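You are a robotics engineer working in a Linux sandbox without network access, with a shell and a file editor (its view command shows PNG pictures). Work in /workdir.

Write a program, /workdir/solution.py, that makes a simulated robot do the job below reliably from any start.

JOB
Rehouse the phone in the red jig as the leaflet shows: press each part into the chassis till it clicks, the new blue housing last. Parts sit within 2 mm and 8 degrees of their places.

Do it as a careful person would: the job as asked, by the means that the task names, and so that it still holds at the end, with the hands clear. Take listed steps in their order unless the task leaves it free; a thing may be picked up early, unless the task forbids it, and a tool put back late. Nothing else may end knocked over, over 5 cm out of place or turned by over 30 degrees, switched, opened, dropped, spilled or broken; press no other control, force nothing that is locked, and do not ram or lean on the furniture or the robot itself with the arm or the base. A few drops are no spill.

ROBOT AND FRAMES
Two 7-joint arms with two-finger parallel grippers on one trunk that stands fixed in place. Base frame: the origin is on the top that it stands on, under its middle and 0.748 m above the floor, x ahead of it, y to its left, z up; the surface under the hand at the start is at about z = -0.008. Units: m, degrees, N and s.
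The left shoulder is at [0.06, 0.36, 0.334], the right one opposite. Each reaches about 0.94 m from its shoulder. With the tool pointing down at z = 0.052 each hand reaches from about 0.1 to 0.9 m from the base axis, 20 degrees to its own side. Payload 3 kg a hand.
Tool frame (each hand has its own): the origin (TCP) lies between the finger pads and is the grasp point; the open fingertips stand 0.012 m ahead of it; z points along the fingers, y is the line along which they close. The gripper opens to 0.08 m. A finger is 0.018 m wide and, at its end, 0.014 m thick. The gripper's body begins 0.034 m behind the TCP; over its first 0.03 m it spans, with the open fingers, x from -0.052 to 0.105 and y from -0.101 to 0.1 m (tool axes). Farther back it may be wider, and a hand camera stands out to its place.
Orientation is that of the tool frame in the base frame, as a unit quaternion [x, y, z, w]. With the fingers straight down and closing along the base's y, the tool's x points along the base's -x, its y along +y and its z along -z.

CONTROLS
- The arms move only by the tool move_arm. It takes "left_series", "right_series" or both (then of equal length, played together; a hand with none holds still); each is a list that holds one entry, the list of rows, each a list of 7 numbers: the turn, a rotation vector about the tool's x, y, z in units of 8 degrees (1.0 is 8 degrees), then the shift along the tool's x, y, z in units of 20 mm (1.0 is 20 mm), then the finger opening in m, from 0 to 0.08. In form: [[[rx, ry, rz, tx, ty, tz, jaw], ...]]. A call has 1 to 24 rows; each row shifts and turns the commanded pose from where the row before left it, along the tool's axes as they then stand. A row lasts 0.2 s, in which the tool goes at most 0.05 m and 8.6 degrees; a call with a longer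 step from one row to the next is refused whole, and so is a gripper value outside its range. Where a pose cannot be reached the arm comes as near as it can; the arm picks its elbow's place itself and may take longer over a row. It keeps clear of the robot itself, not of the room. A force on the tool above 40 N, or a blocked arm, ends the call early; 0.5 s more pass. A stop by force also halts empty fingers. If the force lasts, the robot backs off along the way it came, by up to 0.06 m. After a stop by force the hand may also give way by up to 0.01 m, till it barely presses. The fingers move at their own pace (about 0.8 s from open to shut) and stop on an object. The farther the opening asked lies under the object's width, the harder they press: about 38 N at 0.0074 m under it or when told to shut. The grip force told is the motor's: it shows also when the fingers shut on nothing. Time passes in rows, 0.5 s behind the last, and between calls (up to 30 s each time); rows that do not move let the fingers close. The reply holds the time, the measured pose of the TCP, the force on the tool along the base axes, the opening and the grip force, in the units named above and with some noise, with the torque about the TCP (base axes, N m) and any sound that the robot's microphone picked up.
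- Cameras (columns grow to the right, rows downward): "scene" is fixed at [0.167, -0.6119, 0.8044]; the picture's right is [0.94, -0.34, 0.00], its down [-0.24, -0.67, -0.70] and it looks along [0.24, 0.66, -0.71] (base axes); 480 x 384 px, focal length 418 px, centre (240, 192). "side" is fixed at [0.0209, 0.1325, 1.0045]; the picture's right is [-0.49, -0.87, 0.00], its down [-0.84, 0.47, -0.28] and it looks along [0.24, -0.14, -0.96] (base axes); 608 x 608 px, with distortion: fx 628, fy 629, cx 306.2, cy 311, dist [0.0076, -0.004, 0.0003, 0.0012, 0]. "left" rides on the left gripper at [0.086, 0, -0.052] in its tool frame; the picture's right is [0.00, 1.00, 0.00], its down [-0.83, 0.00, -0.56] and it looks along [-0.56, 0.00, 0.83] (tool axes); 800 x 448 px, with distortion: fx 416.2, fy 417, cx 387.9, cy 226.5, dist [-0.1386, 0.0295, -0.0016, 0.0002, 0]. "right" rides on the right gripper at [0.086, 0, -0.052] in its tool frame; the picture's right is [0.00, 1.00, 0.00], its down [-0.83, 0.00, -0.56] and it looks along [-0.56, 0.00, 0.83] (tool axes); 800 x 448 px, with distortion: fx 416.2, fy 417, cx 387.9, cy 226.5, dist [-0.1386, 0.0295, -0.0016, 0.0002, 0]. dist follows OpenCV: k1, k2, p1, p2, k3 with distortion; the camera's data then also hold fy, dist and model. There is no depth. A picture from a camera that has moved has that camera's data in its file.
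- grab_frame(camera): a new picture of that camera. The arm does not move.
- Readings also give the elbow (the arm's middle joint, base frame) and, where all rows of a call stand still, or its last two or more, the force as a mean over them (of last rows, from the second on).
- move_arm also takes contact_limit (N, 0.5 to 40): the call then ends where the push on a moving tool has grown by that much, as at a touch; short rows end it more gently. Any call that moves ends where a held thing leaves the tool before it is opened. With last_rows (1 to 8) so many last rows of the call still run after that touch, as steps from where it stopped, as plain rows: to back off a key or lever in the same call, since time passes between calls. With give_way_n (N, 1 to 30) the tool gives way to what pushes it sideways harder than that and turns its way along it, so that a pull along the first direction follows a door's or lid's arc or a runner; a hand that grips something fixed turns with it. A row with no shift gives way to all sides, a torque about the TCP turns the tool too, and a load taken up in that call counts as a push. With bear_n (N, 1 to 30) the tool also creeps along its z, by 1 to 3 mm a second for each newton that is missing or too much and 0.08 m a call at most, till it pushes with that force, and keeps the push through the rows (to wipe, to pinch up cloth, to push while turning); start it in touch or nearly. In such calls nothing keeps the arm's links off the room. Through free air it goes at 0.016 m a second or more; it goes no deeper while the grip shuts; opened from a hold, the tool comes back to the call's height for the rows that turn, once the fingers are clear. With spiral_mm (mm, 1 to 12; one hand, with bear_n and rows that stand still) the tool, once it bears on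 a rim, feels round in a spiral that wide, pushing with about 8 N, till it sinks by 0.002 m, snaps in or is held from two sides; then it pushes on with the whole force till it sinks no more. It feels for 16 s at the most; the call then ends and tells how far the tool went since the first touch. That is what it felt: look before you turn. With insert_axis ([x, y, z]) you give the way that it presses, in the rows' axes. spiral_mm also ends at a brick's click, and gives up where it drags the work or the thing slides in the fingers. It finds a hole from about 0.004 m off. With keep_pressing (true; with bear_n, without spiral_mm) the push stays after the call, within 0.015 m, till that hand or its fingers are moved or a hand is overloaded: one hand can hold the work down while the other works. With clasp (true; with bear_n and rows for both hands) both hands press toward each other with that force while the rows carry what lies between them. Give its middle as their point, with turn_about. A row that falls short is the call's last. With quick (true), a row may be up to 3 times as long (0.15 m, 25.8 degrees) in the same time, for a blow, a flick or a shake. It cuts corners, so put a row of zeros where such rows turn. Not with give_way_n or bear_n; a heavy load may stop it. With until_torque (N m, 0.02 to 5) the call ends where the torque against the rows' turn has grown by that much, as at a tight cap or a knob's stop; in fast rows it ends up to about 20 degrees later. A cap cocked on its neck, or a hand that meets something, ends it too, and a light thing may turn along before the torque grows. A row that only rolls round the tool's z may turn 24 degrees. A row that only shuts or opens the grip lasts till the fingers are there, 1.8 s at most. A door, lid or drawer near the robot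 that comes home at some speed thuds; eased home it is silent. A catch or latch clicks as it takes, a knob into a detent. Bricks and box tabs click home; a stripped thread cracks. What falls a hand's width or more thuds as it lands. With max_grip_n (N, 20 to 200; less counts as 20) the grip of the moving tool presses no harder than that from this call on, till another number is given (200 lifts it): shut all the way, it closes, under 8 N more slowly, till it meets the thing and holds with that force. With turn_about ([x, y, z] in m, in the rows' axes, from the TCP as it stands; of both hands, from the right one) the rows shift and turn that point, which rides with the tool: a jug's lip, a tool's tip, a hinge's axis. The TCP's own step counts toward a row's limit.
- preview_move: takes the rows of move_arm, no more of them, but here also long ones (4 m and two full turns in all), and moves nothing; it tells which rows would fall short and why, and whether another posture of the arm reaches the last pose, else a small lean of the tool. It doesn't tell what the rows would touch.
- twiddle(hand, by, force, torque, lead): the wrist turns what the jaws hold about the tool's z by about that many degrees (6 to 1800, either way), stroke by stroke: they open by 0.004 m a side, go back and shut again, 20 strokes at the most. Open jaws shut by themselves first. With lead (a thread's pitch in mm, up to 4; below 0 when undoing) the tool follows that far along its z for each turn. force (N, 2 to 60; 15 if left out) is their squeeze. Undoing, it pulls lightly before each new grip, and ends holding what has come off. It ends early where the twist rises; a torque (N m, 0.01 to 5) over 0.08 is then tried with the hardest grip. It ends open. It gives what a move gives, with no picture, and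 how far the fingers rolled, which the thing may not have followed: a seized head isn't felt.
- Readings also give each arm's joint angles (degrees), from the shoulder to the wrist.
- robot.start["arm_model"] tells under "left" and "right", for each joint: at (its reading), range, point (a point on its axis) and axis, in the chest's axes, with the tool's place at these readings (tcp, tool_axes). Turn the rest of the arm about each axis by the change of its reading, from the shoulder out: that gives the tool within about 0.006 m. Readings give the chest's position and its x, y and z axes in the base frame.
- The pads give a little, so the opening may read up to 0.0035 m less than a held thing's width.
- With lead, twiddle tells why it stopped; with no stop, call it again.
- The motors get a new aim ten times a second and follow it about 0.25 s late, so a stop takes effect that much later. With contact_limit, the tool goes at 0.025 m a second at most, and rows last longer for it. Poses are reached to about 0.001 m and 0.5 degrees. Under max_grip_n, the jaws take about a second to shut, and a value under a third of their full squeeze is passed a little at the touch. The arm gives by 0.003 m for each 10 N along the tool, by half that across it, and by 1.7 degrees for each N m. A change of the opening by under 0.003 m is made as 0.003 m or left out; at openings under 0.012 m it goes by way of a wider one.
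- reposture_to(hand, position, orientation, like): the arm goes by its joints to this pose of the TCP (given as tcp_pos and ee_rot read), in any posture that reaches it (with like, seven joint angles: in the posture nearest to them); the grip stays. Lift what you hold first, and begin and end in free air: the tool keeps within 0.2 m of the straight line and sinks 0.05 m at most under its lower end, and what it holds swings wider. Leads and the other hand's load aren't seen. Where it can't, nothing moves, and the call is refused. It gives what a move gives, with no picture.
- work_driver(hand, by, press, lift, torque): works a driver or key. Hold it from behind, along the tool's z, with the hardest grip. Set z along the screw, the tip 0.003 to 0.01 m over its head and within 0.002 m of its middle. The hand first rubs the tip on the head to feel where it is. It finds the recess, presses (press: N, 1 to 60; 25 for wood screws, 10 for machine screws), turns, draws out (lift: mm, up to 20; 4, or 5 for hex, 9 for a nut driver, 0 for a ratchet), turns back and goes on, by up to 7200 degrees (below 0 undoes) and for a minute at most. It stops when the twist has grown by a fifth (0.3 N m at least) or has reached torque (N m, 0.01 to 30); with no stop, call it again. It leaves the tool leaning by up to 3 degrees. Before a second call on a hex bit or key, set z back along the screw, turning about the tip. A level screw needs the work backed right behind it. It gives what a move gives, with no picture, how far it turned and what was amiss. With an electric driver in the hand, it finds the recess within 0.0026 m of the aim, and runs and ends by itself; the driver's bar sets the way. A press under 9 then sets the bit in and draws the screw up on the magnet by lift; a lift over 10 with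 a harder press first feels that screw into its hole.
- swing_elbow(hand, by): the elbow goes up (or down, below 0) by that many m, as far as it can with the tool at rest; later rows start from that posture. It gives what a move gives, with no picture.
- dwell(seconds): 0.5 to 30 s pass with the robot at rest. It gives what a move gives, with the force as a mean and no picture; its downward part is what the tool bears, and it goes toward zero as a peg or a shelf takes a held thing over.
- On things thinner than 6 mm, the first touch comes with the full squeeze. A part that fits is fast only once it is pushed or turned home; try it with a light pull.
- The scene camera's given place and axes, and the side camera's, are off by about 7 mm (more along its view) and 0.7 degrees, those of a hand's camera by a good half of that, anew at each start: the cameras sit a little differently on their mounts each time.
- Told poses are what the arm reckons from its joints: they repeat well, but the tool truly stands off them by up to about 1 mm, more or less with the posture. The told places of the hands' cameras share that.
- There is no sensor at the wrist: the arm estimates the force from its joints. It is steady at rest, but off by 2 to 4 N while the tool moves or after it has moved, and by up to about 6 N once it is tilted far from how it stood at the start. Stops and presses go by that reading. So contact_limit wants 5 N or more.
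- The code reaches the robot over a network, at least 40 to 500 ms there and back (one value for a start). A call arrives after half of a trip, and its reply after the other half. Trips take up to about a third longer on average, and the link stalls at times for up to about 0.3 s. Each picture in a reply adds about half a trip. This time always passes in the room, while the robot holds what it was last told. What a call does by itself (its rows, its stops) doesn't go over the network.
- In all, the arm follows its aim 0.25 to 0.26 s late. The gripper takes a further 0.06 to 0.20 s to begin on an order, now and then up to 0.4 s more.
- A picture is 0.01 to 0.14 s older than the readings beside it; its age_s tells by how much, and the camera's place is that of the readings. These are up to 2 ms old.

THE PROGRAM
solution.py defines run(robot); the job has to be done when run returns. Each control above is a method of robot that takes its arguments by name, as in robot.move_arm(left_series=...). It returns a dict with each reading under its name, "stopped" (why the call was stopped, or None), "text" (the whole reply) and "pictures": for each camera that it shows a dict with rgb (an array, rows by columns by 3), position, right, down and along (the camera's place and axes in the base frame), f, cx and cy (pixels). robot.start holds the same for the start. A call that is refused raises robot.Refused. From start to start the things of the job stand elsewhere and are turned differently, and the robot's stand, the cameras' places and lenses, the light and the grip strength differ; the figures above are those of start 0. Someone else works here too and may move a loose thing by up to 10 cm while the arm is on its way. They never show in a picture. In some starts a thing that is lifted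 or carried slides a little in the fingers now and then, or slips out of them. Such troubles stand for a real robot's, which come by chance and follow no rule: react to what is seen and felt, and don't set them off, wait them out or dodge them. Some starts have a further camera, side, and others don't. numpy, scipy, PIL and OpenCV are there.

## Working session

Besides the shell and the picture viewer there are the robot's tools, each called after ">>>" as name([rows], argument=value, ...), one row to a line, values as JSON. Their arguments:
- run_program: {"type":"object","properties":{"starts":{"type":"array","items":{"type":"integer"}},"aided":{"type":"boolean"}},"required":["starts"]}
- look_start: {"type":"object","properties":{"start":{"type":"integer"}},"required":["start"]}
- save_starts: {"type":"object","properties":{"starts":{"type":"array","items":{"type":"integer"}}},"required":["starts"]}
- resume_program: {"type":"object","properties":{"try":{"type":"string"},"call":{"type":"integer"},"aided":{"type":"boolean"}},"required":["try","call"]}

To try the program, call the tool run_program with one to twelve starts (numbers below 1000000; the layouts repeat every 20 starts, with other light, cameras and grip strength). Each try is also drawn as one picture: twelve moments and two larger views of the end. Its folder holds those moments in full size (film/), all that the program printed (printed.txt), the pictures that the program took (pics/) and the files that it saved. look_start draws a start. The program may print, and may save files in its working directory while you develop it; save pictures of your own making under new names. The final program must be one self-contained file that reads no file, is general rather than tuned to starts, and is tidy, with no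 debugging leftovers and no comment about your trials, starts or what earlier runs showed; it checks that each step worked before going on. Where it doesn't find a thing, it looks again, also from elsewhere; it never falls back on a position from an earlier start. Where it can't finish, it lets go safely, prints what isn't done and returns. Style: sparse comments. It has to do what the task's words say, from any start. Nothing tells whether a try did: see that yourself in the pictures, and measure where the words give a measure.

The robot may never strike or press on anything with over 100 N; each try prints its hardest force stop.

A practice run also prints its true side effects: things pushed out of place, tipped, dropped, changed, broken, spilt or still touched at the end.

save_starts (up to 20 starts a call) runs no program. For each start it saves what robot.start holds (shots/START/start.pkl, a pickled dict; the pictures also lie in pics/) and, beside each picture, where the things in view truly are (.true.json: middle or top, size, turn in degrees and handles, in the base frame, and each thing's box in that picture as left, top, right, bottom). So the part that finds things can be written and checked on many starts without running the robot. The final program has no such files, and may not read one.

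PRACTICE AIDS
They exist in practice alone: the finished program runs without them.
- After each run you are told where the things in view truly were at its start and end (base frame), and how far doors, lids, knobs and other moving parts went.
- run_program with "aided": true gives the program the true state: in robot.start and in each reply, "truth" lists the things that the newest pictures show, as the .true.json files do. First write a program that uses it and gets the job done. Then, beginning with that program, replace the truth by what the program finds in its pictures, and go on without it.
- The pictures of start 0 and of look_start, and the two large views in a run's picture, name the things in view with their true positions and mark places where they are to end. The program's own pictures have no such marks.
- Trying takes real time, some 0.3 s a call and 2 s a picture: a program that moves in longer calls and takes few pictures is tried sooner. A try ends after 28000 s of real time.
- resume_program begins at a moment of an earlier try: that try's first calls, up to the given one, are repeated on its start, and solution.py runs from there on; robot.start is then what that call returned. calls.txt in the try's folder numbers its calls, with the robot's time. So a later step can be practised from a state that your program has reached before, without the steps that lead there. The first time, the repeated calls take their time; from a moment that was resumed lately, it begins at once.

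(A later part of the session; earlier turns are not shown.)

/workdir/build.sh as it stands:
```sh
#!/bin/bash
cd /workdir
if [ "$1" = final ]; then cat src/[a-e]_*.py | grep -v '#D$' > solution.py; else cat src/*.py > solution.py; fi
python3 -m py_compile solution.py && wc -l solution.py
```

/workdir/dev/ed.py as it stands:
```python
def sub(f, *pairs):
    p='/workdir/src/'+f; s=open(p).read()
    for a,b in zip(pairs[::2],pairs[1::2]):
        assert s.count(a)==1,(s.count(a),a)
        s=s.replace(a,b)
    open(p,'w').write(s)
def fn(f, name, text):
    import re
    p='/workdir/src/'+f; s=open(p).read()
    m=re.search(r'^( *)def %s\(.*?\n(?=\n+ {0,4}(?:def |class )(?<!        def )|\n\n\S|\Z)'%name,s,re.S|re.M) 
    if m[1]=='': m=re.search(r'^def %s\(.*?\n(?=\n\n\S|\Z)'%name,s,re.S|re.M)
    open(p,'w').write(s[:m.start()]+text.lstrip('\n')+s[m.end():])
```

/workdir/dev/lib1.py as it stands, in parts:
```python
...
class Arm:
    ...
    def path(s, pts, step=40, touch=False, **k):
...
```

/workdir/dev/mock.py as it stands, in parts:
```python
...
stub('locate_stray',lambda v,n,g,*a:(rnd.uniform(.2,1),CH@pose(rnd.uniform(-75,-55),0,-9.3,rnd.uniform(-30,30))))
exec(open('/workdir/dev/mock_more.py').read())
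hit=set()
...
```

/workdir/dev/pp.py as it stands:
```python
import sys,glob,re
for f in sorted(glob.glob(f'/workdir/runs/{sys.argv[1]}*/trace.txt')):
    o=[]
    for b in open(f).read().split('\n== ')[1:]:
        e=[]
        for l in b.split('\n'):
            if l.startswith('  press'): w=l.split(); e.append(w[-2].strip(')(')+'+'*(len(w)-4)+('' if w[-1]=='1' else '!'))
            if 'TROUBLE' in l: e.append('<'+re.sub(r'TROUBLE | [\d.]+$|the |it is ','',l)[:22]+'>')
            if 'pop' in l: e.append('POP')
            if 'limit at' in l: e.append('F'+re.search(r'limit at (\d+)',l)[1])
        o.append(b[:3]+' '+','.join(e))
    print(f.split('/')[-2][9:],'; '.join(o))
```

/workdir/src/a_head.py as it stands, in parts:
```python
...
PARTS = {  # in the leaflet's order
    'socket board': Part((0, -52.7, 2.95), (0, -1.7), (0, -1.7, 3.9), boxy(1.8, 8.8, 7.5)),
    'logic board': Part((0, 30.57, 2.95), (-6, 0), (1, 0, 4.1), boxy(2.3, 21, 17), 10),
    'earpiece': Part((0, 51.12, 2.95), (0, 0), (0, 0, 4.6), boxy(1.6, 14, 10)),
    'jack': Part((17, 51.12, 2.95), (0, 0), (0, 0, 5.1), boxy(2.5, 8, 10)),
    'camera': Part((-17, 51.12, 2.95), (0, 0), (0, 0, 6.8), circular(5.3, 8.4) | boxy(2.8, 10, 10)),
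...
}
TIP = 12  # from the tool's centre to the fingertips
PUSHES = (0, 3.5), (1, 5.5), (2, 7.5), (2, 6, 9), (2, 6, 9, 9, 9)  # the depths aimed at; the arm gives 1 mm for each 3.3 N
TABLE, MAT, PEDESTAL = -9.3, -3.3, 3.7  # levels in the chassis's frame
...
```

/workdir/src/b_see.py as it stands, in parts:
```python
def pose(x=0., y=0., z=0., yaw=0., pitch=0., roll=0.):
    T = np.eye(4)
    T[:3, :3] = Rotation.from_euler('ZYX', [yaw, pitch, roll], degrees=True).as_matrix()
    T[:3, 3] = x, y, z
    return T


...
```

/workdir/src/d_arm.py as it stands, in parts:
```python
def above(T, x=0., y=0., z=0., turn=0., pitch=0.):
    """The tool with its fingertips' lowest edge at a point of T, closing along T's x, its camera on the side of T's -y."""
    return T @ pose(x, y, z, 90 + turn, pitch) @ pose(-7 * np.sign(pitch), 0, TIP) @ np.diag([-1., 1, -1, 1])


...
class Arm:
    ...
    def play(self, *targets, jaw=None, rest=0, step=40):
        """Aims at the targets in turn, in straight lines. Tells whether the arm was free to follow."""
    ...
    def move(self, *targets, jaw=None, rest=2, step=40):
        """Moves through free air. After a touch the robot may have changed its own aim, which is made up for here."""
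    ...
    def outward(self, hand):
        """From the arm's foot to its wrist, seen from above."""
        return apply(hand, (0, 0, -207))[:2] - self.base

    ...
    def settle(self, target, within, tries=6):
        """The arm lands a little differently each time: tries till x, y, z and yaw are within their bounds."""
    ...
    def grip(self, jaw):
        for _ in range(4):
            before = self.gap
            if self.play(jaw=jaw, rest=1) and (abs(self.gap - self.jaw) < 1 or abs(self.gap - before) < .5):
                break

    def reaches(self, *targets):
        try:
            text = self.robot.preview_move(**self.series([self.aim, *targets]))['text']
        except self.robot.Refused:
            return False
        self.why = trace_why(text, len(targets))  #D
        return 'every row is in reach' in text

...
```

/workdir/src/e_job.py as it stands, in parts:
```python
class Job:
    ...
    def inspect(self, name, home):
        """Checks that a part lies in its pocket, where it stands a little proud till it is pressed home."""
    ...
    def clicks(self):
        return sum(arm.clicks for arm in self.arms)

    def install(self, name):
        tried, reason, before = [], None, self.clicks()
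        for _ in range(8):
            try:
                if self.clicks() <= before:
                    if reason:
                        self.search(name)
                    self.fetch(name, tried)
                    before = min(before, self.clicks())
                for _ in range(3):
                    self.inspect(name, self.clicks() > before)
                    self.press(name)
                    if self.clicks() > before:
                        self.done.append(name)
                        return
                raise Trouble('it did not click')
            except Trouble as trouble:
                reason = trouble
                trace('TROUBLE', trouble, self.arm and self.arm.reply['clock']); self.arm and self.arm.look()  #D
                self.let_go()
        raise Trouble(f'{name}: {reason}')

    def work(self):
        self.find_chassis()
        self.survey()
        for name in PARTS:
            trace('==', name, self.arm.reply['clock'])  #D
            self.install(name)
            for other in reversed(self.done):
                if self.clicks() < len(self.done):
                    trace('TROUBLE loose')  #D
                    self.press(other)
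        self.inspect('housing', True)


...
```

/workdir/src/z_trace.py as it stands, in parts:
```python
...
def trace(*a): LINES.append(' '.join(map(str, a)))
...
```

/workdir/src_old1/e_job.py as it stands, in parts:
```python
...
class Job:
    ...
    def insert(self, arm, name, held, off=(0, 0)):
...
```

>>> resume_program(try="037_start62", call=103)

```text
start 62: the program ran to its end; ended at 853 s after 551 calls; force stops 63, the hardest at 40 N; side effects: none; picture: runs/049_start62/film.png
truly, at the start (base frame, m): blue logic board middle [0.306, -0.059, 0.005], turned -80.0 degrees; green socket board middle [0.167, 0.231, 0.005], turned -90.0 degrees; square camera middle [0.277, 0.252, 0.007], turned -92.0 degrees; gold earpiece middle [0.276, 0.202, 0.006], turned -94.0 degrees; white headphone jack middle [0.274, 0.152, 0.006], turned -89.0 degrees; round vibration motor middle [0.222, 0.254, 0.005], turned -91.0 degrees; long loudspeaker middle [0.221, 0.204, 0.006], turned -93.0 degrees; orange link strip middle [0.191, 0.151, 0.005], turned -95.0 degrees; black board shield middle [0.248, -0.073, 0.006], turned -75.0 degrees; small phone battery middle [0.18, -0.089, 0.006], turned -77.0 degrees; new blue housing middle [0.262, -0.166, 0.008], turned -79.0 degrees; blue charging board middle [0.352, 0.367, 0.033], turned -88.0 degrees; phone leaflet middle [0.537, 0.08, 0.123], turned -71.0 degrees; white sleeve middle [0.379, 0.504, 0.02], turned -88.0 degrees; silver torch lens middle [0.294, 0.367, 0.008], turned -88.0 degrees; power bank leaflet middle [0.542, 0.681, 0.123], turned -88.0 degrees
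truly, at the end (base frame, m): blue logic board middle [0.31, 0.058, 0.005], turned -88.0 degrees; green socket board middle [0.227, 0.055, 0.005], turned -88.0 degrees; square camera middle [0.277, 0.252, 0.007], turned -92.0 degrees; gold earpiece middle [0.276, 0.202, 0.006], turned -94.0 degrees; white headphone jack middle [0.274, 0.152, 0.006], turned -89.0 degrees; round vibration motor middle [0.222, 0.254, 0.005], turned -91.0 degrees; long loudspeaker middle [0.221, 0.204, 0.006], turned -93.0 degrees; orange link strip middle [0.191, 0.151, 0.005], turned -95.0 degrees; black board shield middle [0.248, -0.073, 0.006], turned -75.0 degrees; small phone battery middle [0.18, -0.089, 0.006], turned -77.0 degrees; new blue housing middle [0.262, -0.166, 0.008], turned -79.0 degrees; stripped phone chassis middle [0.279, 0.057, 0.003], turned -88.0 degrees; small parts mat middle [0.221, 0.204, -0.003], turned -92.0 degrees; large parts mat middle [0.251, -0.121, 0.001], turned -77.0 degrees; phone leaflet middle [0.537, 0.08, 0.123], turned -71.0 degrees; blue port bung middle [0.254, 0.343, 0.008], turned -88.0 degrees
Ae sp3 sp2 sp2 sp3
Be lp3 lp2 lp4 lp4 sp4 sp3 lp4 lx1
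Af sp3 sp2 sp3 lp3 lp3 sp3 lp3
Bf sp4 sp3 sp4 lp4 lp4 sp3 sp3 sp2 lp4 lp3 sp4 sp3 sp2
Ag sp3 sp3 sp2 sp2 sp3 lp3
Bg sp3 sp2 sp3 sp3 sp3 sp3 sp3 sp3 sp3 lp4
Ah
Bh sp4 lp3 lp3 lp4 lp4 lp4
Ai sp3 sp3 sp2 sp3
Bi sp2 lp3 sp2 sp4 sp2
```

```bash
cd /workdir/dev && cat > /tmp/e6.py <<'EOF'
import sys; sys.path.insert(0,'/workdir/dev')
from ed import *
fn('e_job.py','press','''
    def press(self, name, flat):
        """Pushes harder and harder till it clicks: with one fingertip laid flat, or with its corner, which judders less."""
        arm, part, before = self.arm, PARTS[name], self.arm.clicks
        tips = self.chassis @ pose(*part.seat) @ pose(*part.press) @ (pose(7) if flat else pose(12.5, 0, .8, pitch=-8))
        points = [above(tips, pitch=pitch) for pitch in (0 if flat else -5, 5, 15, 25, 35)]
        point = next((T for T in points if np.linalg.norm(arm.outward(T)) > 290 and arm.reaches(T)), points[-1])
        arm.move(pose(z=18) @ point, jaw=0)
        arm.grip(0)
        for push in PUSHES:
            arm.move(pose(z=3.5) @ point, step=7)
            arm.settle(arm.aim, [.8, .8, 1, 1])
            arm.play(*(pose(z=-depth) @ point for depth in push), pose(z=15) @ point)
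            arm.move(pose(z=15) @ point, rest=1)
            if arm.clicks > before:
                break
        trace('  press', push, arm.clicks - before)  #D
''')
sub('a_head.py','''(0, 3.5), (1, 5.5), (2, 7.5), (2, 6, 9), (2, 6, 9, 9, 9)  # the depths aimed at;''','''(0, 4), (1, 6), (2, 8), (3, 8, 8), (3, 7, 9.5, 9.5, 9.5)  # depths aimed at;''',
'''TIP = 12''','''TIPPY = 'jack', 'motor'  # these tilt in their pockets unless they are pressed flat
TIP = 12''')
sub('e_job.py','''                for _ in range(3):
                    self.inspect(name, self.clicks() > before)
                    self.press(name)''','''                for flat in name in TIPPY, True, False:
                    self.inspect(name, self.clicks() > before)
                    self.press(name, flat)''','self.press(other)','self.press(other, other in TIPPY)')
EOF
python3 /tmp/e6.py; cd ..; ./build.sh; python3 dev/mock.py 0 2>&1 | grep -v "not run" | tail -5 | cut -c1-200
```

```text
1108 solution.py
The phone is rehoused.
```

>>> run_program(starts=[61,62,99,124,66,68])

```text
start 61: the program ran to its end; ended at 589 s after 496 calls; force stops 0; side effects: none; picture: runs/050_start61/film.png
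truly, at the start (base frame, m): blue logic board middle [0.287, -0.114, 0.005], turned -66.0 degrees; green socket board middle [0.304, 0.208, 0.005], turned -99.0 degrees; square camera middle [0.417, 0.211, 0.007], turned -101.0 degrees; gold earpiece middle [0.407, 0.162, 0.006], turned -103.0 degrees; white headphone jack middle [0.397, 0.113, 0.006], turned -98.0 degrees; round vibration motor middle [0.363, 0.222, 0.005], turned -100.0 degrees; long loudspeaker middle [0.353, 0.172, 0.006], turned -102.0 degrees; orange link strip middle [0.315, 0.125, 0.005], turned -104.0 degrees; black board shield middle [0.233, -0.141, 0.006], turned -61.0 degrees; small phone battery middle [0.172, -0.171, 0.006], turned -63.0 degrees; new blue housing middle [0.268, -0.228, 0.007], turned -65.0 degrees; phone leaflet middle [0.592, 0.02, 0.123], turned -86.0 degrees; blue charging board middle [0.349, 0.328, 0.032], turned -85.0 degrees; small parts mat middle [0.353, 0.172, -0.003], turned -101.0 degrees; silver torch lens middle [0.291, 0.324, 0.008], turned -85.0 degrees; white sleeve middle [0.369, 0.466, 0.02], turned -85.0 degrees
truly, at the end (base frame, m): blue logic board middle [0.325, 0.016, 0.005], turned -85.0 degrees; green socket board middle [0.242, 0.008, 0.005], turned -85.0 degrees; square camera middle [0.344, 0.035, 0.006], turned -85.0 degrees; gold earpiece middle [0.345, 0.018, 0.005], turned -85.0 degrees; white headphone jack middle [0.347, 0.001, 0.005], turned -85.0 degrees; round vibration motor middle [0.253, 0.03, 0.005], turned -76.0 degrees; long loudspeaker middle [0.255, 0.009, 0.005], turned -85.0 degrees; orange link strip middle [0.281, -0.009, 0.005], turned -85.0 degrees; black board shield middle [0.325, 0.016, 0.006], turned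 -85.0 degrees; small phone battery middle [0.285, 0.018, 0.006], turned -85.0 degrees; new blue housing middle [0.294, 0.013, 0.007], turned -85.0 degrees; white sleeve middle [0.369, 0.466, 0.02], turned -85.0 degrees; blue charging board middle [0.349, 0.328, 0.032], turned -85.0 degrees; black top panel middle [0.279, 0.458, -0.005], turned -85.0 degrees; silver torch lens middle [0.291, 0.324, 0.008], turned -85.0 degrees; blue port bung middle [0.25, 0.343, 0.008], turned -85.0 degrees
The phone is rehoused.

start 62: the program ran to its end; ended at 538 s after 464 calls; force stops 1, the hardest at 67 N; side effects: none; picture: runs/050_start62/film.png
truly, at the start (base frame, m): blue logic board middle [0.306, -0.059, 0.005], turned -80.0 degrees; green socket board middle [0.167, 0.231, 0.005], turned -90.0 degrees; square camera middle [0.277, 0.252, 0.007], turned -92.0 degrees; gold earpiece middle [0.276, 0.202, 0.006], turned -94.0 degrees; white headphone jack middle [0.274, 0.152, 0.006], turned -89.0 degrees; round vibration motor middle [0.222, 0.254, 0.005], turned -91.0 degrees; long loudspeaker middle [0.221, 0.204, 0.006], turned -93.0 degrees; orange link strip middle [0.191, 0.151, 0.005], turned -95.0 degrees; black board shield middle [0.248, -0.073, 0.006], turned -75.0 degrees; small phone battery middle [0.18, -0.089, 0.006], turned -77.0 degrees; new blue housing middle [0.262, -0.166, 0.008], turned -79.0 degrees; blue charging board middle [0.352, 0.367, 0.033], turned -88.0 degrees; phone leaflet middle [0.537, 0.08, 0.123], turned -71.0 degrees; white sleeve middle [0.379, 0.504, 0.02], turned -88.0 degrees; silver torch lens middle [0.294, 0.367, 0.008], turned -88.0 degrees; power bank leaflet middle [0.542, 0.681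, 0.123], turned -88.0 degrees
truly, at the end (base frame, m): blue logic board middle [0.309, 0.058, 0.005], turned -88.0 degrees; green socket board middle [0.226, 0.055, 0.005], turned -88.0 degrees; square camera middle [0.329, 0.075, 0.006], turned -88.0 degrees; gold earpiece middle [0.33, 0.058, 0.005], turned -88.0 degrees; white headphone jack middle [0.33, 0.041, 0.005], turned -91.0 degrees; long loudspeaker middle [0.239, 0.055, 0.005], turned -87.0 degrees; orange link strip middle [0.264, 0.035, 0.005], turned -88.0 degrees; black board shield middle [0.309, 0.058, 0.006], turned -88.0 degrees; small phone battery middle [0.27, 0.062, 0.006], turned -88.0 degrees; new blue housing middle [0.279, 0.057, 0.007], turned -88.0 degrees; white sleeve middle [0.379, 0.504, 0.02], turned -88.0 degrees; blue charging board middle [0.352, 0.367, 0.033], turned -88.0 degrees; black top panel middle [0.289, 0.501, -0.005], turned -88.0 degrees; silver torch lens middle [0.294, 0.367, 0.008], turned -88.0 degrees; blue port bung middle [0.253, 0.389, 0.008], turned -88.0 degrees; power bank leaflet middle [0.542, 0.681, 0.123], turned -88.0 degrees
The phone is rehoused.

start 99: the program ran to its end; ended at 444 s after 410 calls; force stops 0; side effects: none; picture: runs/050_start99/film.png
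truly, at the start (base frame, m): blue logic board middle [0.301, -0.561, 0.015], turned -106.0 degrees; green socket board middle [0.164, -0.221, 0.015], turned -88.0 degrees; square camera middle [0.274, -0.196, 0.016], turned -90.0 degrees; gold earpiece middle [0.274, -0.246, 0.015], turned -92.0 degrees; white headphone jack middle [0.275, -0.296, 0.015], turned -87.0 degrees; round vibration motor middle [0.219, -0.196, 0.015], turned -89.0 degrees; long loudspeaker middle [0.219, -0.246, 0.015], turned -91.0 degrees; orange link strip middle [0.192, -0.3, 0.015], turned -93.0 degrees; black board shield middle [0.243, -0.548, 0.015], turned -101.0 degrees; small phone battery middle [0.176, -0.532, 0.015], turned -103.0 degrees; new blue housing middle [0.214, -0.637, 0.017], turned -105.0 degrees; blue charging board middle [0.366, -0.087, 0.042], turned -86.0 degrees; stripped phone chassis middle [0.306, -0.401, 0.012], turned -86.0 degrees; phone leaflet middle [0.533, -0.522, 0.132], turned -83.0 degrees; white sleeve middle [0.387, 0.05, 0.03], turned -86.0 degrees; silver torch lens middle [0.308, -0.09, 0.017], turned -86.0 degrees
truly, at the end (base frame, m): blue logic board middle [0.337, -0.398, 0.014], turned -86.0 degrees; green socket board middle [0.254, -0.405, 0.014], turned -85.0 degrees; square camera middle [0.356, -0.38, 0.016], turned -85.0 degrees; gold earpiece middle [0.357, -0.397, 0.014], turned -85.0 degrees; white headphone jack middle [0.358, -0.414, 0.015], turned -86.0 degrees; round vibration motor middle [0.265, -0.383, 0.014], turned -84.0 degrees; long loudspeaker middle [0.266, -0.404, 0.015], turned -85.0 degrees; orange link strip middle [0.293, -0.423, 0.014], turned -86.0 degrees; black board shield middle [0.337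, -0.398, 0.016], turned -86.0 degrees; small phone battery middle [0.297, -0.396, 0.015], turned -86.0 degrees; new blue housing middle [0.306, -0.401, 0.016], turned -86.0 degrees; green cell middle [0.338, 0.346, 0.04], turned -117.0 degrees; green cell middle [0.334, 0.395, 0.04], turned 55.0 degrees; green cell middle [0.289, 0.342, 0.04], turned -164.0 degrees; power bank leaflet middle [0.543, 0.234, 0.132], turned -86.0 degrees; green cell middle [0.286, 0.391, 0.04], turned 8.0 degrees
The phone is rehoused.

start 124: the program ran to its end; ended at 550 s after 510 calls; force stops 1, the hardest at 40 N; side effects: none; picture: runs/050_start124/film.png
truly, at the start (base frame, m): blue logic board middle [0.212, -0.148, 0.012], turned -101.0 degrees; green socket board middle [0.065, 0.215, 0.012], turned -101.0 degrees; square camera middle [0.178, 0.215, 0.013], turned -103.0 degrees; gold earpiece middle [0.167, 0.166, 0.012], turned -105.0 degrees; white headphone jack middle [0.156, 0.117, 0.013], turned -100.0 degrees; round vibration motor middle [0.124, 0.227, 0.012], turned -102.0 degrees; long loudspeaker middle [0.113, 0.178, 0.012], turned -104.0 degrees; orange link strip middle [0.074, 0.132, 0.012], turned -106.0 degrees; black board shield middle [0.153, -0.14, 0.012], turned -96.0 degrees; small phone battery middle [0.084, -0.13, 0.013], turned -98.0 degrees; new blue housing middle [0.132, -0.232, 0.014], turned -100.0 degrees; phone leaflet middle [0.509, -0.019, 0.13], turned -86.0 degrees; blue charging board middle [0.317, 0.323, 0.039], turned -92.0 degrees; stripped phone chassis middle [0.222, 0.018, 0.01], turned -92.0 degrees; large parts mat middle [0.138, -0.186, 0.007], turned -98.0 degrees; white sleeve middle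 [0.355, 0.457, 0.027], turned -92.0 degrees
truly, at the end (base frame, m): blue logic board middle [0.252, 0.017, 0.011], turned -92.0 degrees; green socket board middle [0.169, 0.02, 0.012], turned -92.0 degrees; square camera middle [0.274, 0.033, 0.013], turned -93.0 degrees; gold earpiece middle [0.273, 0.016, 0.012], turned -92.0 degrees; white headphone jack middle [0.272, -0.001, 0.012], turned -93.0 degrees; round vibration motor middle [0.183, 0.04, 0.012], turned -90.0 degrees; long loudspeaker middle [0.182, 0.019, 0.012], turned -92.0 degrees; orange link strip middle [0.206, -0.002, 0.011], turned -93.0 degrees; black board shield middle [0.252, 0.017, 0.013], turned -93.0 degrees; small phone battery middle [0.213, 0.024, 0.012], turned -92.0 degrees; new blue housing middle [0.222, 0.018, 0.014], turned -92.0 degrees; white sleeve middle [0.355, 0.457, 0.027], turned -92.0 degrees; blue charging board middle [0.317, 0.323, 0.039], turned -92.0 degrees; power bank leaflet middle [0.53, 0.622, 0.13], turned -92.0 degrees; black top panel middle [0.265, 0.461, 0.001], turned -92.0 degrees; silver torch lens middle [0.259, 0.327, 0.015], turned -92.0 degrees
The phone is rehoused.

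start 66: the program ran to its end; ended at 680 s after 486 calls; force stops 0; side effects: none; picture: runs/050_start66/film.png
truly, at the start (base frame, m): blue logic board middle [0.294, -0.215, 0.009], turned -96.0 degrees; green socket board middle [0.234, 0.116, 0.009], turned -89.0 degrees; square camera middle [0.344, 0.139, 0.01], turned -91.0 degrees; gold earpiece middle [0.343, 0.089, 0.009], turned -93.0 degrees; white headphone jack middle [0.342, 0.039, 0.009], turned -88.0 degrees; round vibration motor middle [0.289, 0.14, 0.009], turned -90.0 degrees; long loudspeaker middle [0.288, 0.09, 0.009], turned -92.0 degrees; orange link strip middle [0.259, 0.036, 0.009], turned -94.0 degrees; black board shield middle [0.234, -0.212, 0.009], turned -91.0 degrees; small phone battery middle [0.165, -0.207, 0.01], turned -93.0 degrees; new blue housing middle [0.221, -0.305, 0.011], turned -95.0 degrees; phone leaflet middle [0.503, -0.169, 0.126], turned -88.0 degrees; blue charging board middle [0.34, 0.231, 0.036], turned -96.0 degrees; small parts mat middle [0.288, 0.09, 0.0], turned -91.0 degrees; stripped phone chassis middle [0.227, -0.068, 0.007], turned -96.0 degrees; large parts mat middle [0.223, -0.259, 0.004], turned -93.0 degrees
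truly, at the end (base frame, m): blue logic board middle [0.258, -0.07, 0.008], turned -96.0 degrees; green socket board middle [0.175, -0.062, 0.008], turned -95.0 degrees; square camera middle [0.28, -0.055, 0.01], turned -96.0 degrees; gold earpiece middle [0.278, -0.072, 0.009], turned -95.0 degrees; white headphone jack middle [0.277, -0.089, 0.009], turned -95.0 degrees; round vibration motor middle [0.19, -0.043, 0.008], turned -94.0 degrees; long loudspeaker middle [0.188, -0.064, 0.009], turned -95.0 degrees; orange link strip middle [0.21, -0.087, 0.008], turned -95.0 degrees; black board shield middle [0.258, -0.07, 0.01], turned -96.0 degrees; small phone battery middle [0.219, -0.061, 0.009], turned -96.0 degrees; new blue housing middle [0.227, -0.067, 0.011], turned -95.0 degrees; white sleeve middle [0.385, 0.363, 0.024], turned -96.0 degrees; power bank leaflet middle [0.569, 0.517, 0.126], turned -96.0 degrees; blue charging board middle [0.34, 0.231, 0.036], turned -96.0 degrees; black top panel middle [0.295, 0.372, -0.002], turned -96.0 degrees; silver torch lens middle [0.282, 0.238, 0.012], turned -96.0 degrees
The phone is rehoused.

start 68: the program ran to its end; ended at 606 s after 477 calls; force stops 1, the hardest at 40 N; side effects: none; picture: runs/050_start68/film.png
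truly, at the start (base frame, m): blue logic board middle [0.307, -0.077, 0.012], turned -100.0 degrees; green socket board middle [0.252, 0.233, 0.012], turned -99.0 degrees; square camera middle [0.365, 0.237, 0.013], turned -101.0 degrees; gold earpiece middle [0.355, 0.187, 0.012], turned -103.0 degrees; white headphone jack middle [0.345, 0.138, 0.012], turned -98.0 degrees; round vibration motor middle [0.311, 0.247, 0.012], turned -100.0 degrees; long loudspeaker middle [0.301, 0.198, 0.012], turned -102.0 degrees; orange link strip middle [0.263, 0.15, 0.012], turned -104.0 degrees; black board shield middle [0.247, -0.069, 0.012], turned -95.0 degrees; small phone battery middle [0.179, -0.061, 0.012], turned -97.0 degrees; new blue housing middle [0.227, -0.162, 0.014], turned -99.0 degrees; phone leaflet middle [0.519, -0.059, 0.129], turned -89.0 degrees; blue charging board middle [0.398, 0.349, 0.039], turned -91.0 degrees; white sleeve middle [0.432, 0.484, 0.027], turned -91.0 degrees; silver torch lens middle [0.34, 0.352, 0.014], turned -91.0 degrees; peg holder middle [0.33, 0.352, 0.005], turned -91.0 degrees
truly, at the end (base frame, m): blue logic board middle [0.342, 0.042, 0.011], turned -91.0 degrees; green socket board middle [0.259, 0.043, 0.011], turned -91.0 degrees; square camera middle [0.363, 0.058, 0.013], turned -90.0 degrees; gold earpiece middle [0.362, 0.041, 0.011], turned -91.0 degrees; white headphone jack middle [0.362, 0.024, 0.012], turned -91.0 degrees; round vibration motor middle [0.272, 0.063, 0.011], turned -90.0 degrees; long loudspeaker middle [0.271, 0.042, 0.012], turned -91.0 degrees; orange link strip middle [0.296, 0.021, 0.011], turned -90.0 degrees; black board shield middle [0.342, 0.042, 0.013], turned -90.0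 degrees; small phone battery middle [0.302, 0.048, 0.012], turned -91.0 degrees; new blue housing middle [0.311, 0.042, 0.013], turned -91.0 degrees; white sleeve middle [0.432, 0.484, 0.027], turned -91.0 degrees; blue charging board middle [0.398, 0.349, 0.039], turned -91.0 degrees; black top panel middle [0.342, 0.485, 0.001], turned -91.0 degrees; blue port bung middle [0.301, 0.375, 0.014], turned -91.0 degrees; silver torch lens middle [0.34, 0.352, 0.014], turned -91.0 degrees
The phone is rehoused.
```

```bash
cd /workdir && python3 dev/pp.py 050
```

```text
124 soc 4; log 8+; ear 4; jac 4; cam 4; mot F40,4; lou 4; lin 4; bat 4; shi 8; hou 8
61 soc 4; log <right arm was stopped>,8; ear 6; jac 9.5+++!,8+; cam 4; mot 4; lou 4; lin 8; bat 4; shi 8; hou 8+
62 soc 4; log 8+; ear 4; jac F67,9.5+++; cam 8; mot 4; lou 6; lin 8; bat 4; shi 6; hou 8
66 soc 4; log 8+; ear 4; jac 8; cam 6; mot 4; lou 4; lin 4; bat <left arm was stopped>,6; shi 8; hou 8
68 soc 6; log 4; ear 4; jac 9.5+++; cam 4; mot F40,4; lou 4; lin 6; bat 4; shi 9.5+++!,9.5+++; hou 8+
99 soc 4; log 6; ear 4; jac 4; cam 4; mot 4; lou 4; lin 4; bat 4; shi 6; hou 6
```

```bash
cd /workdir && wc -l src/*.py && cat src/e_job.py
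```

```text
   87 src/a_head.py
  167 src/b_see.py
   99 src/c_models.py
  118 src/c_more.py
  147 src/d_arm.py
   59 src/d_room.py
  411 src/e_job.py
   20 src/z_trace.py
 1108 total


class Job:
    def __init__(self, robot):
        self.robot = robot
        self.arms = [Arm(robot, 'right'), Arm(robot, 'left')]
        self.arm, self.turn = None, 0
        self.chassis, self.chassis_for = None, {}
        self.places, self.snapshots, self.strays, self.done = {}, {}, set(), []
        self.obstacles, self.mats = np.zeros((0, 3)), []

    def park(self, arm):
        x, y = (1, 0) if self.chassis is None else self.chassis[:2, 3] - arm.base
        angle = np.arctan2(y, x) + arm.side * np.radians(75)
        home = above(pose(*arm.base + 340 * np.array([np.cos(angle), np.sin(angle)]), 330, -90))
        arm.play(pose(z=max(340 - arm.aim[2, 3], 0)) @ arm.aim)
        arm.move(*arm.swing(home), jaw=80)

    def over_jig(self, arm, turn=0, z=110):
        return arm.eased(above(self.chassis, 0, 0, z, turn))

    def stand_by(self, turn=0):
        """Brings the hand over the jig, where it has room to turn."""
        arm = self.arm
        turns = np.linspace(self.turn, turn, int(abs(turn - self.turn) / 80) + 2) if turn != self.turn else [turn]
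        arm.move(pose(z=max(50 - arm.aim[2, 3], 0)) @ arm.aim, *(self.over_jig(arm, t) for t in turns))
        self.turn = turn

    def call(self, arm):
        """Gives the work area to one arm, or to none. Each arm has its own slightly different idea of where things are."""
        if self.arm is arm:
            return
        if self.arm:
            self.stand_by()
            self.park(self.arm)
            self.chassis_for[self.arm] = self.chassis
        self.arm, before = arm, self.chassis[2, 3]
        if arm:
            arm.move(*arm.swing(self.over_jig(arm, z=320)))
            arm.raise_elbow()
            self.chassis = self.chassis_for[arm] if arm in self.chassis_for else self.calibrate()
            self.places = {name: pose(z=self.chassis[2, 3] - before) @ T for name, T in self.places.items()}

    def calibrate(self):
        """Finds the chassis, and how the camera sits on the hand."""
        arm = self.arm
        for height in 100, 150, 125:
            arm.move(arm.eased(above(self.chassis, 0, 35, height, pitch=25)), jaw=80, rest=4)
            first = arm.look()
            jig = find_jig([first])
            if jig is not None:
                arm.move(arm.eased(above(jig, 0, 25, 68)), jaw=20, rest=5)
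                mount, chassis, share = locate_camera([first, arm.look()], jig)
                if share > .5:
                    arm.mount = mount
                    return chassis
        raise Trouble('the chassis is not to be seen')

    def find_chassis(self):
        cameras = self.robot.start['pictures']
        self.chassis = find_jig(map(View, cameras.values()))
        for arm in self.arms:
            self.park(arm)
        if self.chassis is None:
            self.chassis = find_jig(View(self.robot.grab_frame(camera=name)['pictures'][name]) for name in cameras)
        if self.chassis is None:
            raise Trouble('the red jig is not to be seen')
        self.arms.sort(key=lambda arm: np.linalg.norm(self.chassis[:2, 3] - arm.base))
        self.call(self.arms[0])

    def survey(self):
        """Finds the parts on the mats, and what stands up around them."""
        arm, areas = self.arm, []
        _, _, z, yaw = numbers(self.chassis)[:4]
        arm.play(self.over_jig(arm, z=250), jaw=80)
        for side in -1, 1:
            views = []
            for x in 130, 200:
                arm.move(arm.eased(above(self.chassis, side * x, 30, 290, pitch=28)), rest=3)
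                views.append(arm.look())
            points = relief(*views)
            for mat, width, length in patches(views[1], 'teal', z + MAT):
                if width > 100:
                    points = points[np.any(abs(apply(inv(mat), points)[:, :2]) > (width / 2, length / 2), 1)]
                    areas += [(view, pose(*mat[:2, 3], z + PEDESTAL, yaw + wrap(numbers(mat)[3] - yaw, 90))) for view in views]
                    if side * (inv(self.chassis) @ mat)[0, 3] > 0:
                        self.mats.append((mat, MAT, width, length))
            self.obstacles = np.vstack([self.obstacles, points[(points[:, 2] > z + 35) & (points[:, 2] < z + 180)]])
        arm.move(self.over_jig(arm, z=280))
        if not areas:
            raise Trouble('the mats are not to be seen')

        def likeness(name):
            return best((*spot(view, name, area, 110, 10, self.places.items()), view) for view, area in areas)

        large = [name for name in PARTS if LOOKS[name][0][5] > 20]
        for name in large + sorted(PARTS.keys() - large, key=lambda name: -likeness(name)[0]):
            _, place, view = likeness(name)
            self.places[name], self.snapshots[name] = place, snapshot(view, name, place)
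            top, share = (PEDESTAL + 7, .7) if name == 'housing' else (PEDESTAL, .8)
            self.mats.append((place, top, *np.multiply(LOOKS[name][0][4:6], share)))
            trace('  spot', name, numbers(self.places[name])[:4])  #D

    def ground(self, name):
        """What lies round a part."""
        blocks = [(self.chassis @ pose(x, y, top), *size) for x, y, top, *size in BENCH]
        blocks += [(level(T, self.chassis[2, 3] + top), *size) for T, top, *size in self.mats]
        return Ground(blocks + [block(other, T) for other, T in self.places.items() if other != name])

    def suspects(self, name):
        """Looks all round the jig from high up. Yields the likeliest places of a part."""
        found = []
        for x, y in product((-190, 0, 190), (-65, 25)):
            lookout = self.arm.eased(above(self.chassis, x, y, 200, pitch=20))
            if not found:
                self.stand_by()
            if self.crowding(lookout) < 1 and self.arm.reaches(lookout):
                self.arm.move(lookout, jaw=80, rest=3)
                view = self.arm.look()
                others = [(other, T) for other, T in self.places.items() if other != name and spot(view, other, T, 6, 4)[0] > .5]
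                middle = self.chassis @ pose(x, y / 3, PEDESTAL)
                found.append(spot(view, name, middle, 105, 85, others, [self.snapshots[name], *drawings(name, *surfaces(view))]))
                trace('  suspect', (x, y), round(found[-1][0], 2), numbers(found[-1][1])[:4])  #D
        while found:
            _, place = best(found)
            yield pose(*place[:3, 3], numbers(self.chassis)[3])
            found = [(score, T) for score, T in found if np.linalg.norm(T[:2, 3] - place[:2, 3]) > 50]

    def search(self, name):
        """Looks for a part from two sides, first where it was last, then wherever something looks like it."""
        fits, last = [(0, None)], self.places[name]
        self.call(self.arm or self.arms[0])
        for near in chain([last], self.suspects(name)):
            with suppress(Cramped):
                aloft = level(near, self.chassis[2, 3] + 12)
                grip = self.choose(aloft, aloft, grips(name, False))
                self.stand_by(grip.turn)
                views = []
                for step in 0, np.copysign(60, -(inv(self.chassis) @ near)[0, 3]):
                    self.arm.play(pose(*step * self.chassis[:3, 0]) @ aloft @ grip.hand @ HIGH_VIEW, jaw=80, rest=4)
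                    views.append(self.arm.look())
                fits.append(locate_stray(views, name, level(near, self.chassis[2, 3] + PEDESTAL), self.snapshots[name]))
                trace('  search', round(fits[-1][0], 2), numbers(inv(self.chassis) @ fits[-1][1]))  #D
                if fits[-1][0] > .62:
                    break
        merit, place = best(fits)
        if merit < .52:
            raise Lost(f'the {name} is nowhere to be seen face up')
        self.places[name] = place
        self.strays.add(name)

    def crowding(self, hand):
        """How far the things around reach into the room that the gripper, its camera and the wrist need."""
        x, y, z = apply(inv(hand), self.obstacles).T
        depth = np.max([np.min([x - back, front - x, side - abs(y), -start - z], 0)
                        for back, front, side, start in ((-30, 30, 108, 28), (0, 110, 60, 28), (-58, 58, 58, 80))], 0)
        return np.sort(np.r_[np.zeros(30), depth[depth > 0]])[-30:].mean()

    def choose(self, start, end, options):
        """Calls the arm for the best of the options, (cost, grip), that can take a thing from start to end."""
        if self.arm:
            self.stand_by()
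            self.arm.raise_elbow()
        arms = [arm for arm in self.arms if np.linalg.norm(arm.outward(self.over_jig(arm))) < 700]
        askew, ranked = numbers(inv(self.chassis) @ start)[3], []
        for cost, grip in options:
            hands = start @ grip.hand, end @ grip.hand
            crowding = list(map(self.crowding, hands))
            cost += sum(crowding) + abs(grip.turn + askew) / 80
            for arm in arms:
                near, far = sorted(np.linalg.norm(arm.outward(hand)) for hand in hands)
                if near > 230 and far < 760 and crowding[0] < 7:
                    ranked.append((cost + max(330 - near, 0) / 15 + .5 * (arm is not self.arm), arm, grip, *hands))
        failed = []  #D
        for cost, arm, grip, first, last in sorted(ranked, key=lambda option: option[0])[:500]:
            way = []
            if arm is not self.arm:
                self.call(None)
                way = arm.swing(self.over_jig(arm, z=320))
            way += [self.over_jig(arm, turn) for turn in (grip.turn / 2, grip.turn)]
            if arm.reaches(*way, first @ HIGH_VIEW, first @ LOW_VIEW, first, last):
                trace('  choose', arm.name, grip.turn, 'pitch %.0f' % np.degrees(np.arcsin(grip.hand[2, 0])), apply(grip.hand, (0, 0, TIP)).round(1), round(cost, 1), 'crowd', round(self.crowding(first), 1), round(self.crowding(last), 1), 'after', len(failed), failed[:1])  #D
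                self.call(arm)
                return grip
            failed.append('%s%d/%.0f/%.0f=%s' % (arm.name[0], grip.turn, np.degrees(np.arcsin(grip.hand[2, 0])), grip.hand[1, 3], arm.why))  #D
        trace('  noreach', len(failed), *failed[:20])  #D
        raise Cramped('there is no room to grip it')

    def plan(self, name, tried):
        """Chooses a grip with room for the fingers, and unlike those that failed."""
        place, seat, ground = self.places[name], self.chassis @ pose(*PARTS[name].seat), self.ground(name)
        options = []
        for cost, grip in grips(name, name in self.strays):
            stops = [place] if grip.skew else [place, pose(z=2.2) @ seat]
            depth = max(ground.depth(T @ grip.hand, underside(grip.width, grip.jaw)) for T in stops)
            cost += sum(max(2 - np.linalg.norm(stride(old.hand, grip.hand)[0]) / 45, 0) for old in tried)
            if depth < 1:
                options.append((cost + 5 * max(depth, 0), grip))
        return self.choose(place, seat, options)

    def sight(self, name, grip):
        """Measures a lying part from high and from low, and leaves the hand over it."""
        arm, place = self.arm, self.places[name]
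        self.follow(name)
        self.stand_by(grip.turn)
        arm.move(place @ grip.hand @ HIGH_VIEW, jaw=max(grip.jaw + 12, 25), rest=3)
        high = arm.look()
        surface = np.median(high.plan(place, np.add(LOOKS[name][0][4:6], 5), 1)[0], (0, 1))
        reach, rise = (4, .5) if name in self.strays else (25, .1)
        score, found = spot(high, name, place, reach, 15, templates=drawings(name, surface))
        old = place  #D
        share, place = best(locate([high], EDGES[name], guess, [1, 1, .01, 4]) for guess in (found, place))
        trace('  view', round(score, 2), numbers(inv(old) @ place)[:4], round(share, 2))  #D
        if max(score, share) < .35:
            raise Trouble('it is not where it was')
        self.places[name], low = place, place @ grip.hand @ LOW_VIEW
        arm.move(pose(z=max(self.ground(name).depth(low, underside(grip.width, arm.jaw)) + 4, 0)) @ low, rest=3)
        share, place = locate([high, arm.look()], EDGES[name], place, [1, 1, rise, 2])
        trace('  sight', numbers(place)[:4], round(share, 2), 'z over jig %.2f' % (place[2, 3] - self.chassis[2, 3]))  #D
        if share > np.clip(1 - score, .3, .6):
            self.places[name], self.snapshots[name] = place, snapshot(high, name, place)
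        elif name not in self.strays:
            raise Trouble('it is not where it was')

    def reach_down(self, place, grip):
        """Sets the opening above all that stands around, then lowers the fingers to a part."""
        arm, height = self.arm, 7 + max(self.chassis[2, 3] + PEDESTAL - place[2, 3], 0)
        arm.move(place @ pose(z=height) @ grip.hand, jaw=grip.jaw)
        arm.grip(grip.jaw)
        if height > 10:
            arm.settle(arm.aim, [.7, .7, 1, 1])
        if not arm.play(place @ grip.hand, step=2):
            raise Trouble('the fingers did not get down to it')

    def pick(self, name, grip):
        """Grips a part. Returns its pose in the tool's frame."""
        arm, place = self.arm, self.places[name]
        self.reach_down(place, grip)
        arm.settle(place @ grip.hand, [.7, .7, .25, 1])
        before = arm.at
        arm.grip(grip.width - 8)
        trace('  grip gap %.1f' % arm.gap, arm.force, stride(place @ grip.hand, arm.at)[1])  #D
        if not grip.width - 3 < arm.gap < grip.jaw - 2:
            raise Trouble('the fingers missed it')
        return inv(between(before, arm.at, .5)) @ place

    def drag(self, name):
        """Slides a part along under the shut fingertips to where there is room to grip it."""
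        place = self.places[name]
        end, options = way_out(name, place, self.ground(name))
        trace('  drag', stride(place, end)[1], len(options))  #D
        touch = self.choose(place, end, options)
        self.sight(name, touch)
        place, end = self.places[name], self.places[name] @ inv(place) @ end
        self.reach_down(place, touch)
        self.arm.play(*(T @ pose(z=-2) @ touch.hand for T in (place, end)), step=3, rest=1)
        trace('  dragged', self.arm.force, stride(end @ touch.hand, self.arm.at)[1])  #D
        self.places[name] = end
        self.let_go()

    def swivel(self, name, grip):
        """Turns a part that can only be pinched askew where it lies."""
        held = self.pick(name, grip)
        _, held = locate_held(self.arm.look(), name, held, grip.skew)
        self.places[name] = self.places[name] @ pose(yaw=grip.skew)
        self.arm.play(pose(z=.5) @ self.places[name] @ inv(held), step=2)
        self.let_go()

    def carry(self, name, grip, held):
        """Takes a held part low over its seat, so that it cannot fall far. Returns its pose in the tool's frame."""
        arm, start = self.arm, self.arm.at
        hover = self.chassis @ pose(*PARTS[name].seat[:2], 15) @ inv(held)
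        lifted = level(start @ held, max(self.chassis[2, 3] + 15, (start @ held)[2, 3] + 8)) @ inv(held)
        try:
            arm.move(pose(z=3) @ start, lifted, step=6, rest=1)
            arm.move(hover, step=20, rest=3)
        except Trouble:
            if arm.gap > grip.width - 4:
                arm.play(lifted, pose(z=1) @ start, step=10)
            raise
        finally:
            self.places[name] = level(arm.at @ held, self.chassis[2, 3])
        if arm.gap < grip.width - 4:
            raise Trouble('it slipped')
        share, found = locate_held(arm.look(), name, held)
        return found if share > .4 else held

    def lay(self, name, held):
        """Lowers a held part into its pocket, which guides it the last of the way, and lets go."""
        arm = self.arm
        self.places[name] = self.chassis @ pose(*PARTS[name].seat)
        seat = self.places[name] @ inv(held)
        arm.move(pose(z=6) @ seat, step=5, rest=1)
        arm.settle(pose(z=6) @ seat, [.4, .4, .6, np.degrees(.8 / max(LOOKS[name][0][4:6]))])
        arm.play(pose(z=seat[2, 3] + 2.2 - arm.at[2, 3]) @ arm.aim, step=1.5)
        trace('  down', numbers(inv(self.places[name]) @ arm.at @ held), arm.force)  #D
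        self.let_go()

    def let_go(self):
        if self.arm:
            if self.arm.gap > self.arm.jaw + 1:
                self.arm.grip(max(self.arm.gap + 5, 13))
            self.arm.play(pose(z=14) @ self.arm.aim, step=7)

    def follow(self, name):
        """Looks at a part's seat and follows the chassis, which has some play in the jig."""
        arm = self.arm
        if self.turn:
            self.stand_by()
        arm.move(arm.eased(above(self.chassis, 0, 5 + max(PARTS[name].seat[1], 0) * .8, 60)), jaw=40, rest=3)
        view = arm.look()
        share, found = locate([view], phone_edges(self.done), self.chassis, [.5, .5, .02, .3], (5, 3, 2, 1.5))
        trace('  chassis', numbers(inv(self.chassis) @ found)[:4], round(share, 2))  #D
        if share > .5:
            self.chassis = found
        return view

    def inspect(self, name, home):
        """Checks that a part lies in its pocket, where it stands a little proud till it is pressed home."""
        view = self.follow(name)
        seat = self.chassis @ pose(*PARTS[name].seat) @ pose(z=0 if home else 1.1)
        share, found = locate([view], EDGES[name], seat, [1, 1, 1e-4, 3])
        x, y, _, yaw = numbers(inv(seat) @ found)[:4]
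        trace('  inspect', numbers(inv(seat) @ found)[:4], round(share, 2))  #D
        if share < .4 or np.hypot(x, y) > 1.6 or abs(yaw) > 7:
            raise Trouble('it does not lie in its pocket')

    def press(self, name, flat):
        """Pushes harder and harder till it clicks: with one fingertip laid flat, or with its corner, which judders less."""
        arm, part, before = self.arm, PARTS[name], self.arm.clicks
        tips = self.chassis @ pose(*part.seat) @ pose(*part.press) @ (pose(7) if flat else pose(12.5, 0, .8, pitch=-8))
        points = [above(tips, pitch=pitch) for pitch in (0 if flat else -5, 5, 15, 25, 35)]
        point = next((T for T in points if np.linalg.norm(arm.outward(T)) > 290 and arm.reaches(T)), points[-1])
        arm.move(pose(z=18) @ point, jaw=0)
        arm.grip(0)
        for push in PUSHES:
            arm.move(pose(z=3.5) @ point, step=7)
            arm.settle(arm.aim, [.8, .8, 1, 1])
            arm.play(*(pose(z=-depth) @ point for depth in push), pose(z=15) @ point)
            arm.move(pose(z=15) @ point, rest=1)
            if arm.clicks > before:
                break
        trace('  press', push, arm.clicks - before)  #D

    def fetch(self, name, tried):
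        """Brings a part into its pocket."""
        for _ in range(4):
            try:
                grip = self.plan(name, tried)
            except Cramped:
                if name in self.strays:
                    self.drag(name)
                raise
            self.sight(name, grip)
            if not grip.skew:
                tried.append(grip)
                self.lay(name, self.carry(name, grip, self.pick(name, grip)))
                return
            self.swivel(name, grip)
        raise Trouble('it cannot be gripped squarely')

    def clicks(self):
        return sum(arm.clicks for arm in self.arms)

    def install(self, name):
        tried, reason, before = [], None, self.clicks()
        for _ in range(8):
            try:
                if self.clicks() <= before:
                    if reason:
                        self.search(name)
                    self.fetch(name, tried)
                    before = min(before, self.clicks())
                for flat in name in TIPPY, True, False:
                    self.inspect(name, self.clicks() > before)
                    self.press(name, flat)
                    if self.clicks() > before:
                        self.done.append(name)
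                        return
                raise Trouble('it did not click')
            except Trouble as trouble:
                reason = trouble
                trace('TROUBLE', trouble, self.arm and self.arm.reply['clock']); self.arm and self.arm.look()  #D
                self.let_go()
        raise Trouble(f'{name}: {reason}')

    def work(self):
        self.find_chassis()
        self.survey()
        for name in PARTS:
            trace('==', name, self.arm.reply['clock'])  #D
            self.install(name)
            for other in reversed(self.done):
                if self.clicks() < len(self.done):
                    trace('TROUBLE loose')  #D
                    self.press(other, other in TIPPY)
        self.inspect('housing', True)


def run(robot):
    job = Job(robot)
    try:
        job.work()
        print('The phone is rehoused.')
    except (Trouble, Lost, robot.Refused) as trouble:
        print(f'Stopped ({trouble}). Not in place:', ', '.join(name for name in PARTS if name not in job.done))
    finally:  #D
        trace_end()  #D
    with suppress(Trouble, robot.Refused):
        job.let_go()
        job.call(None)
```

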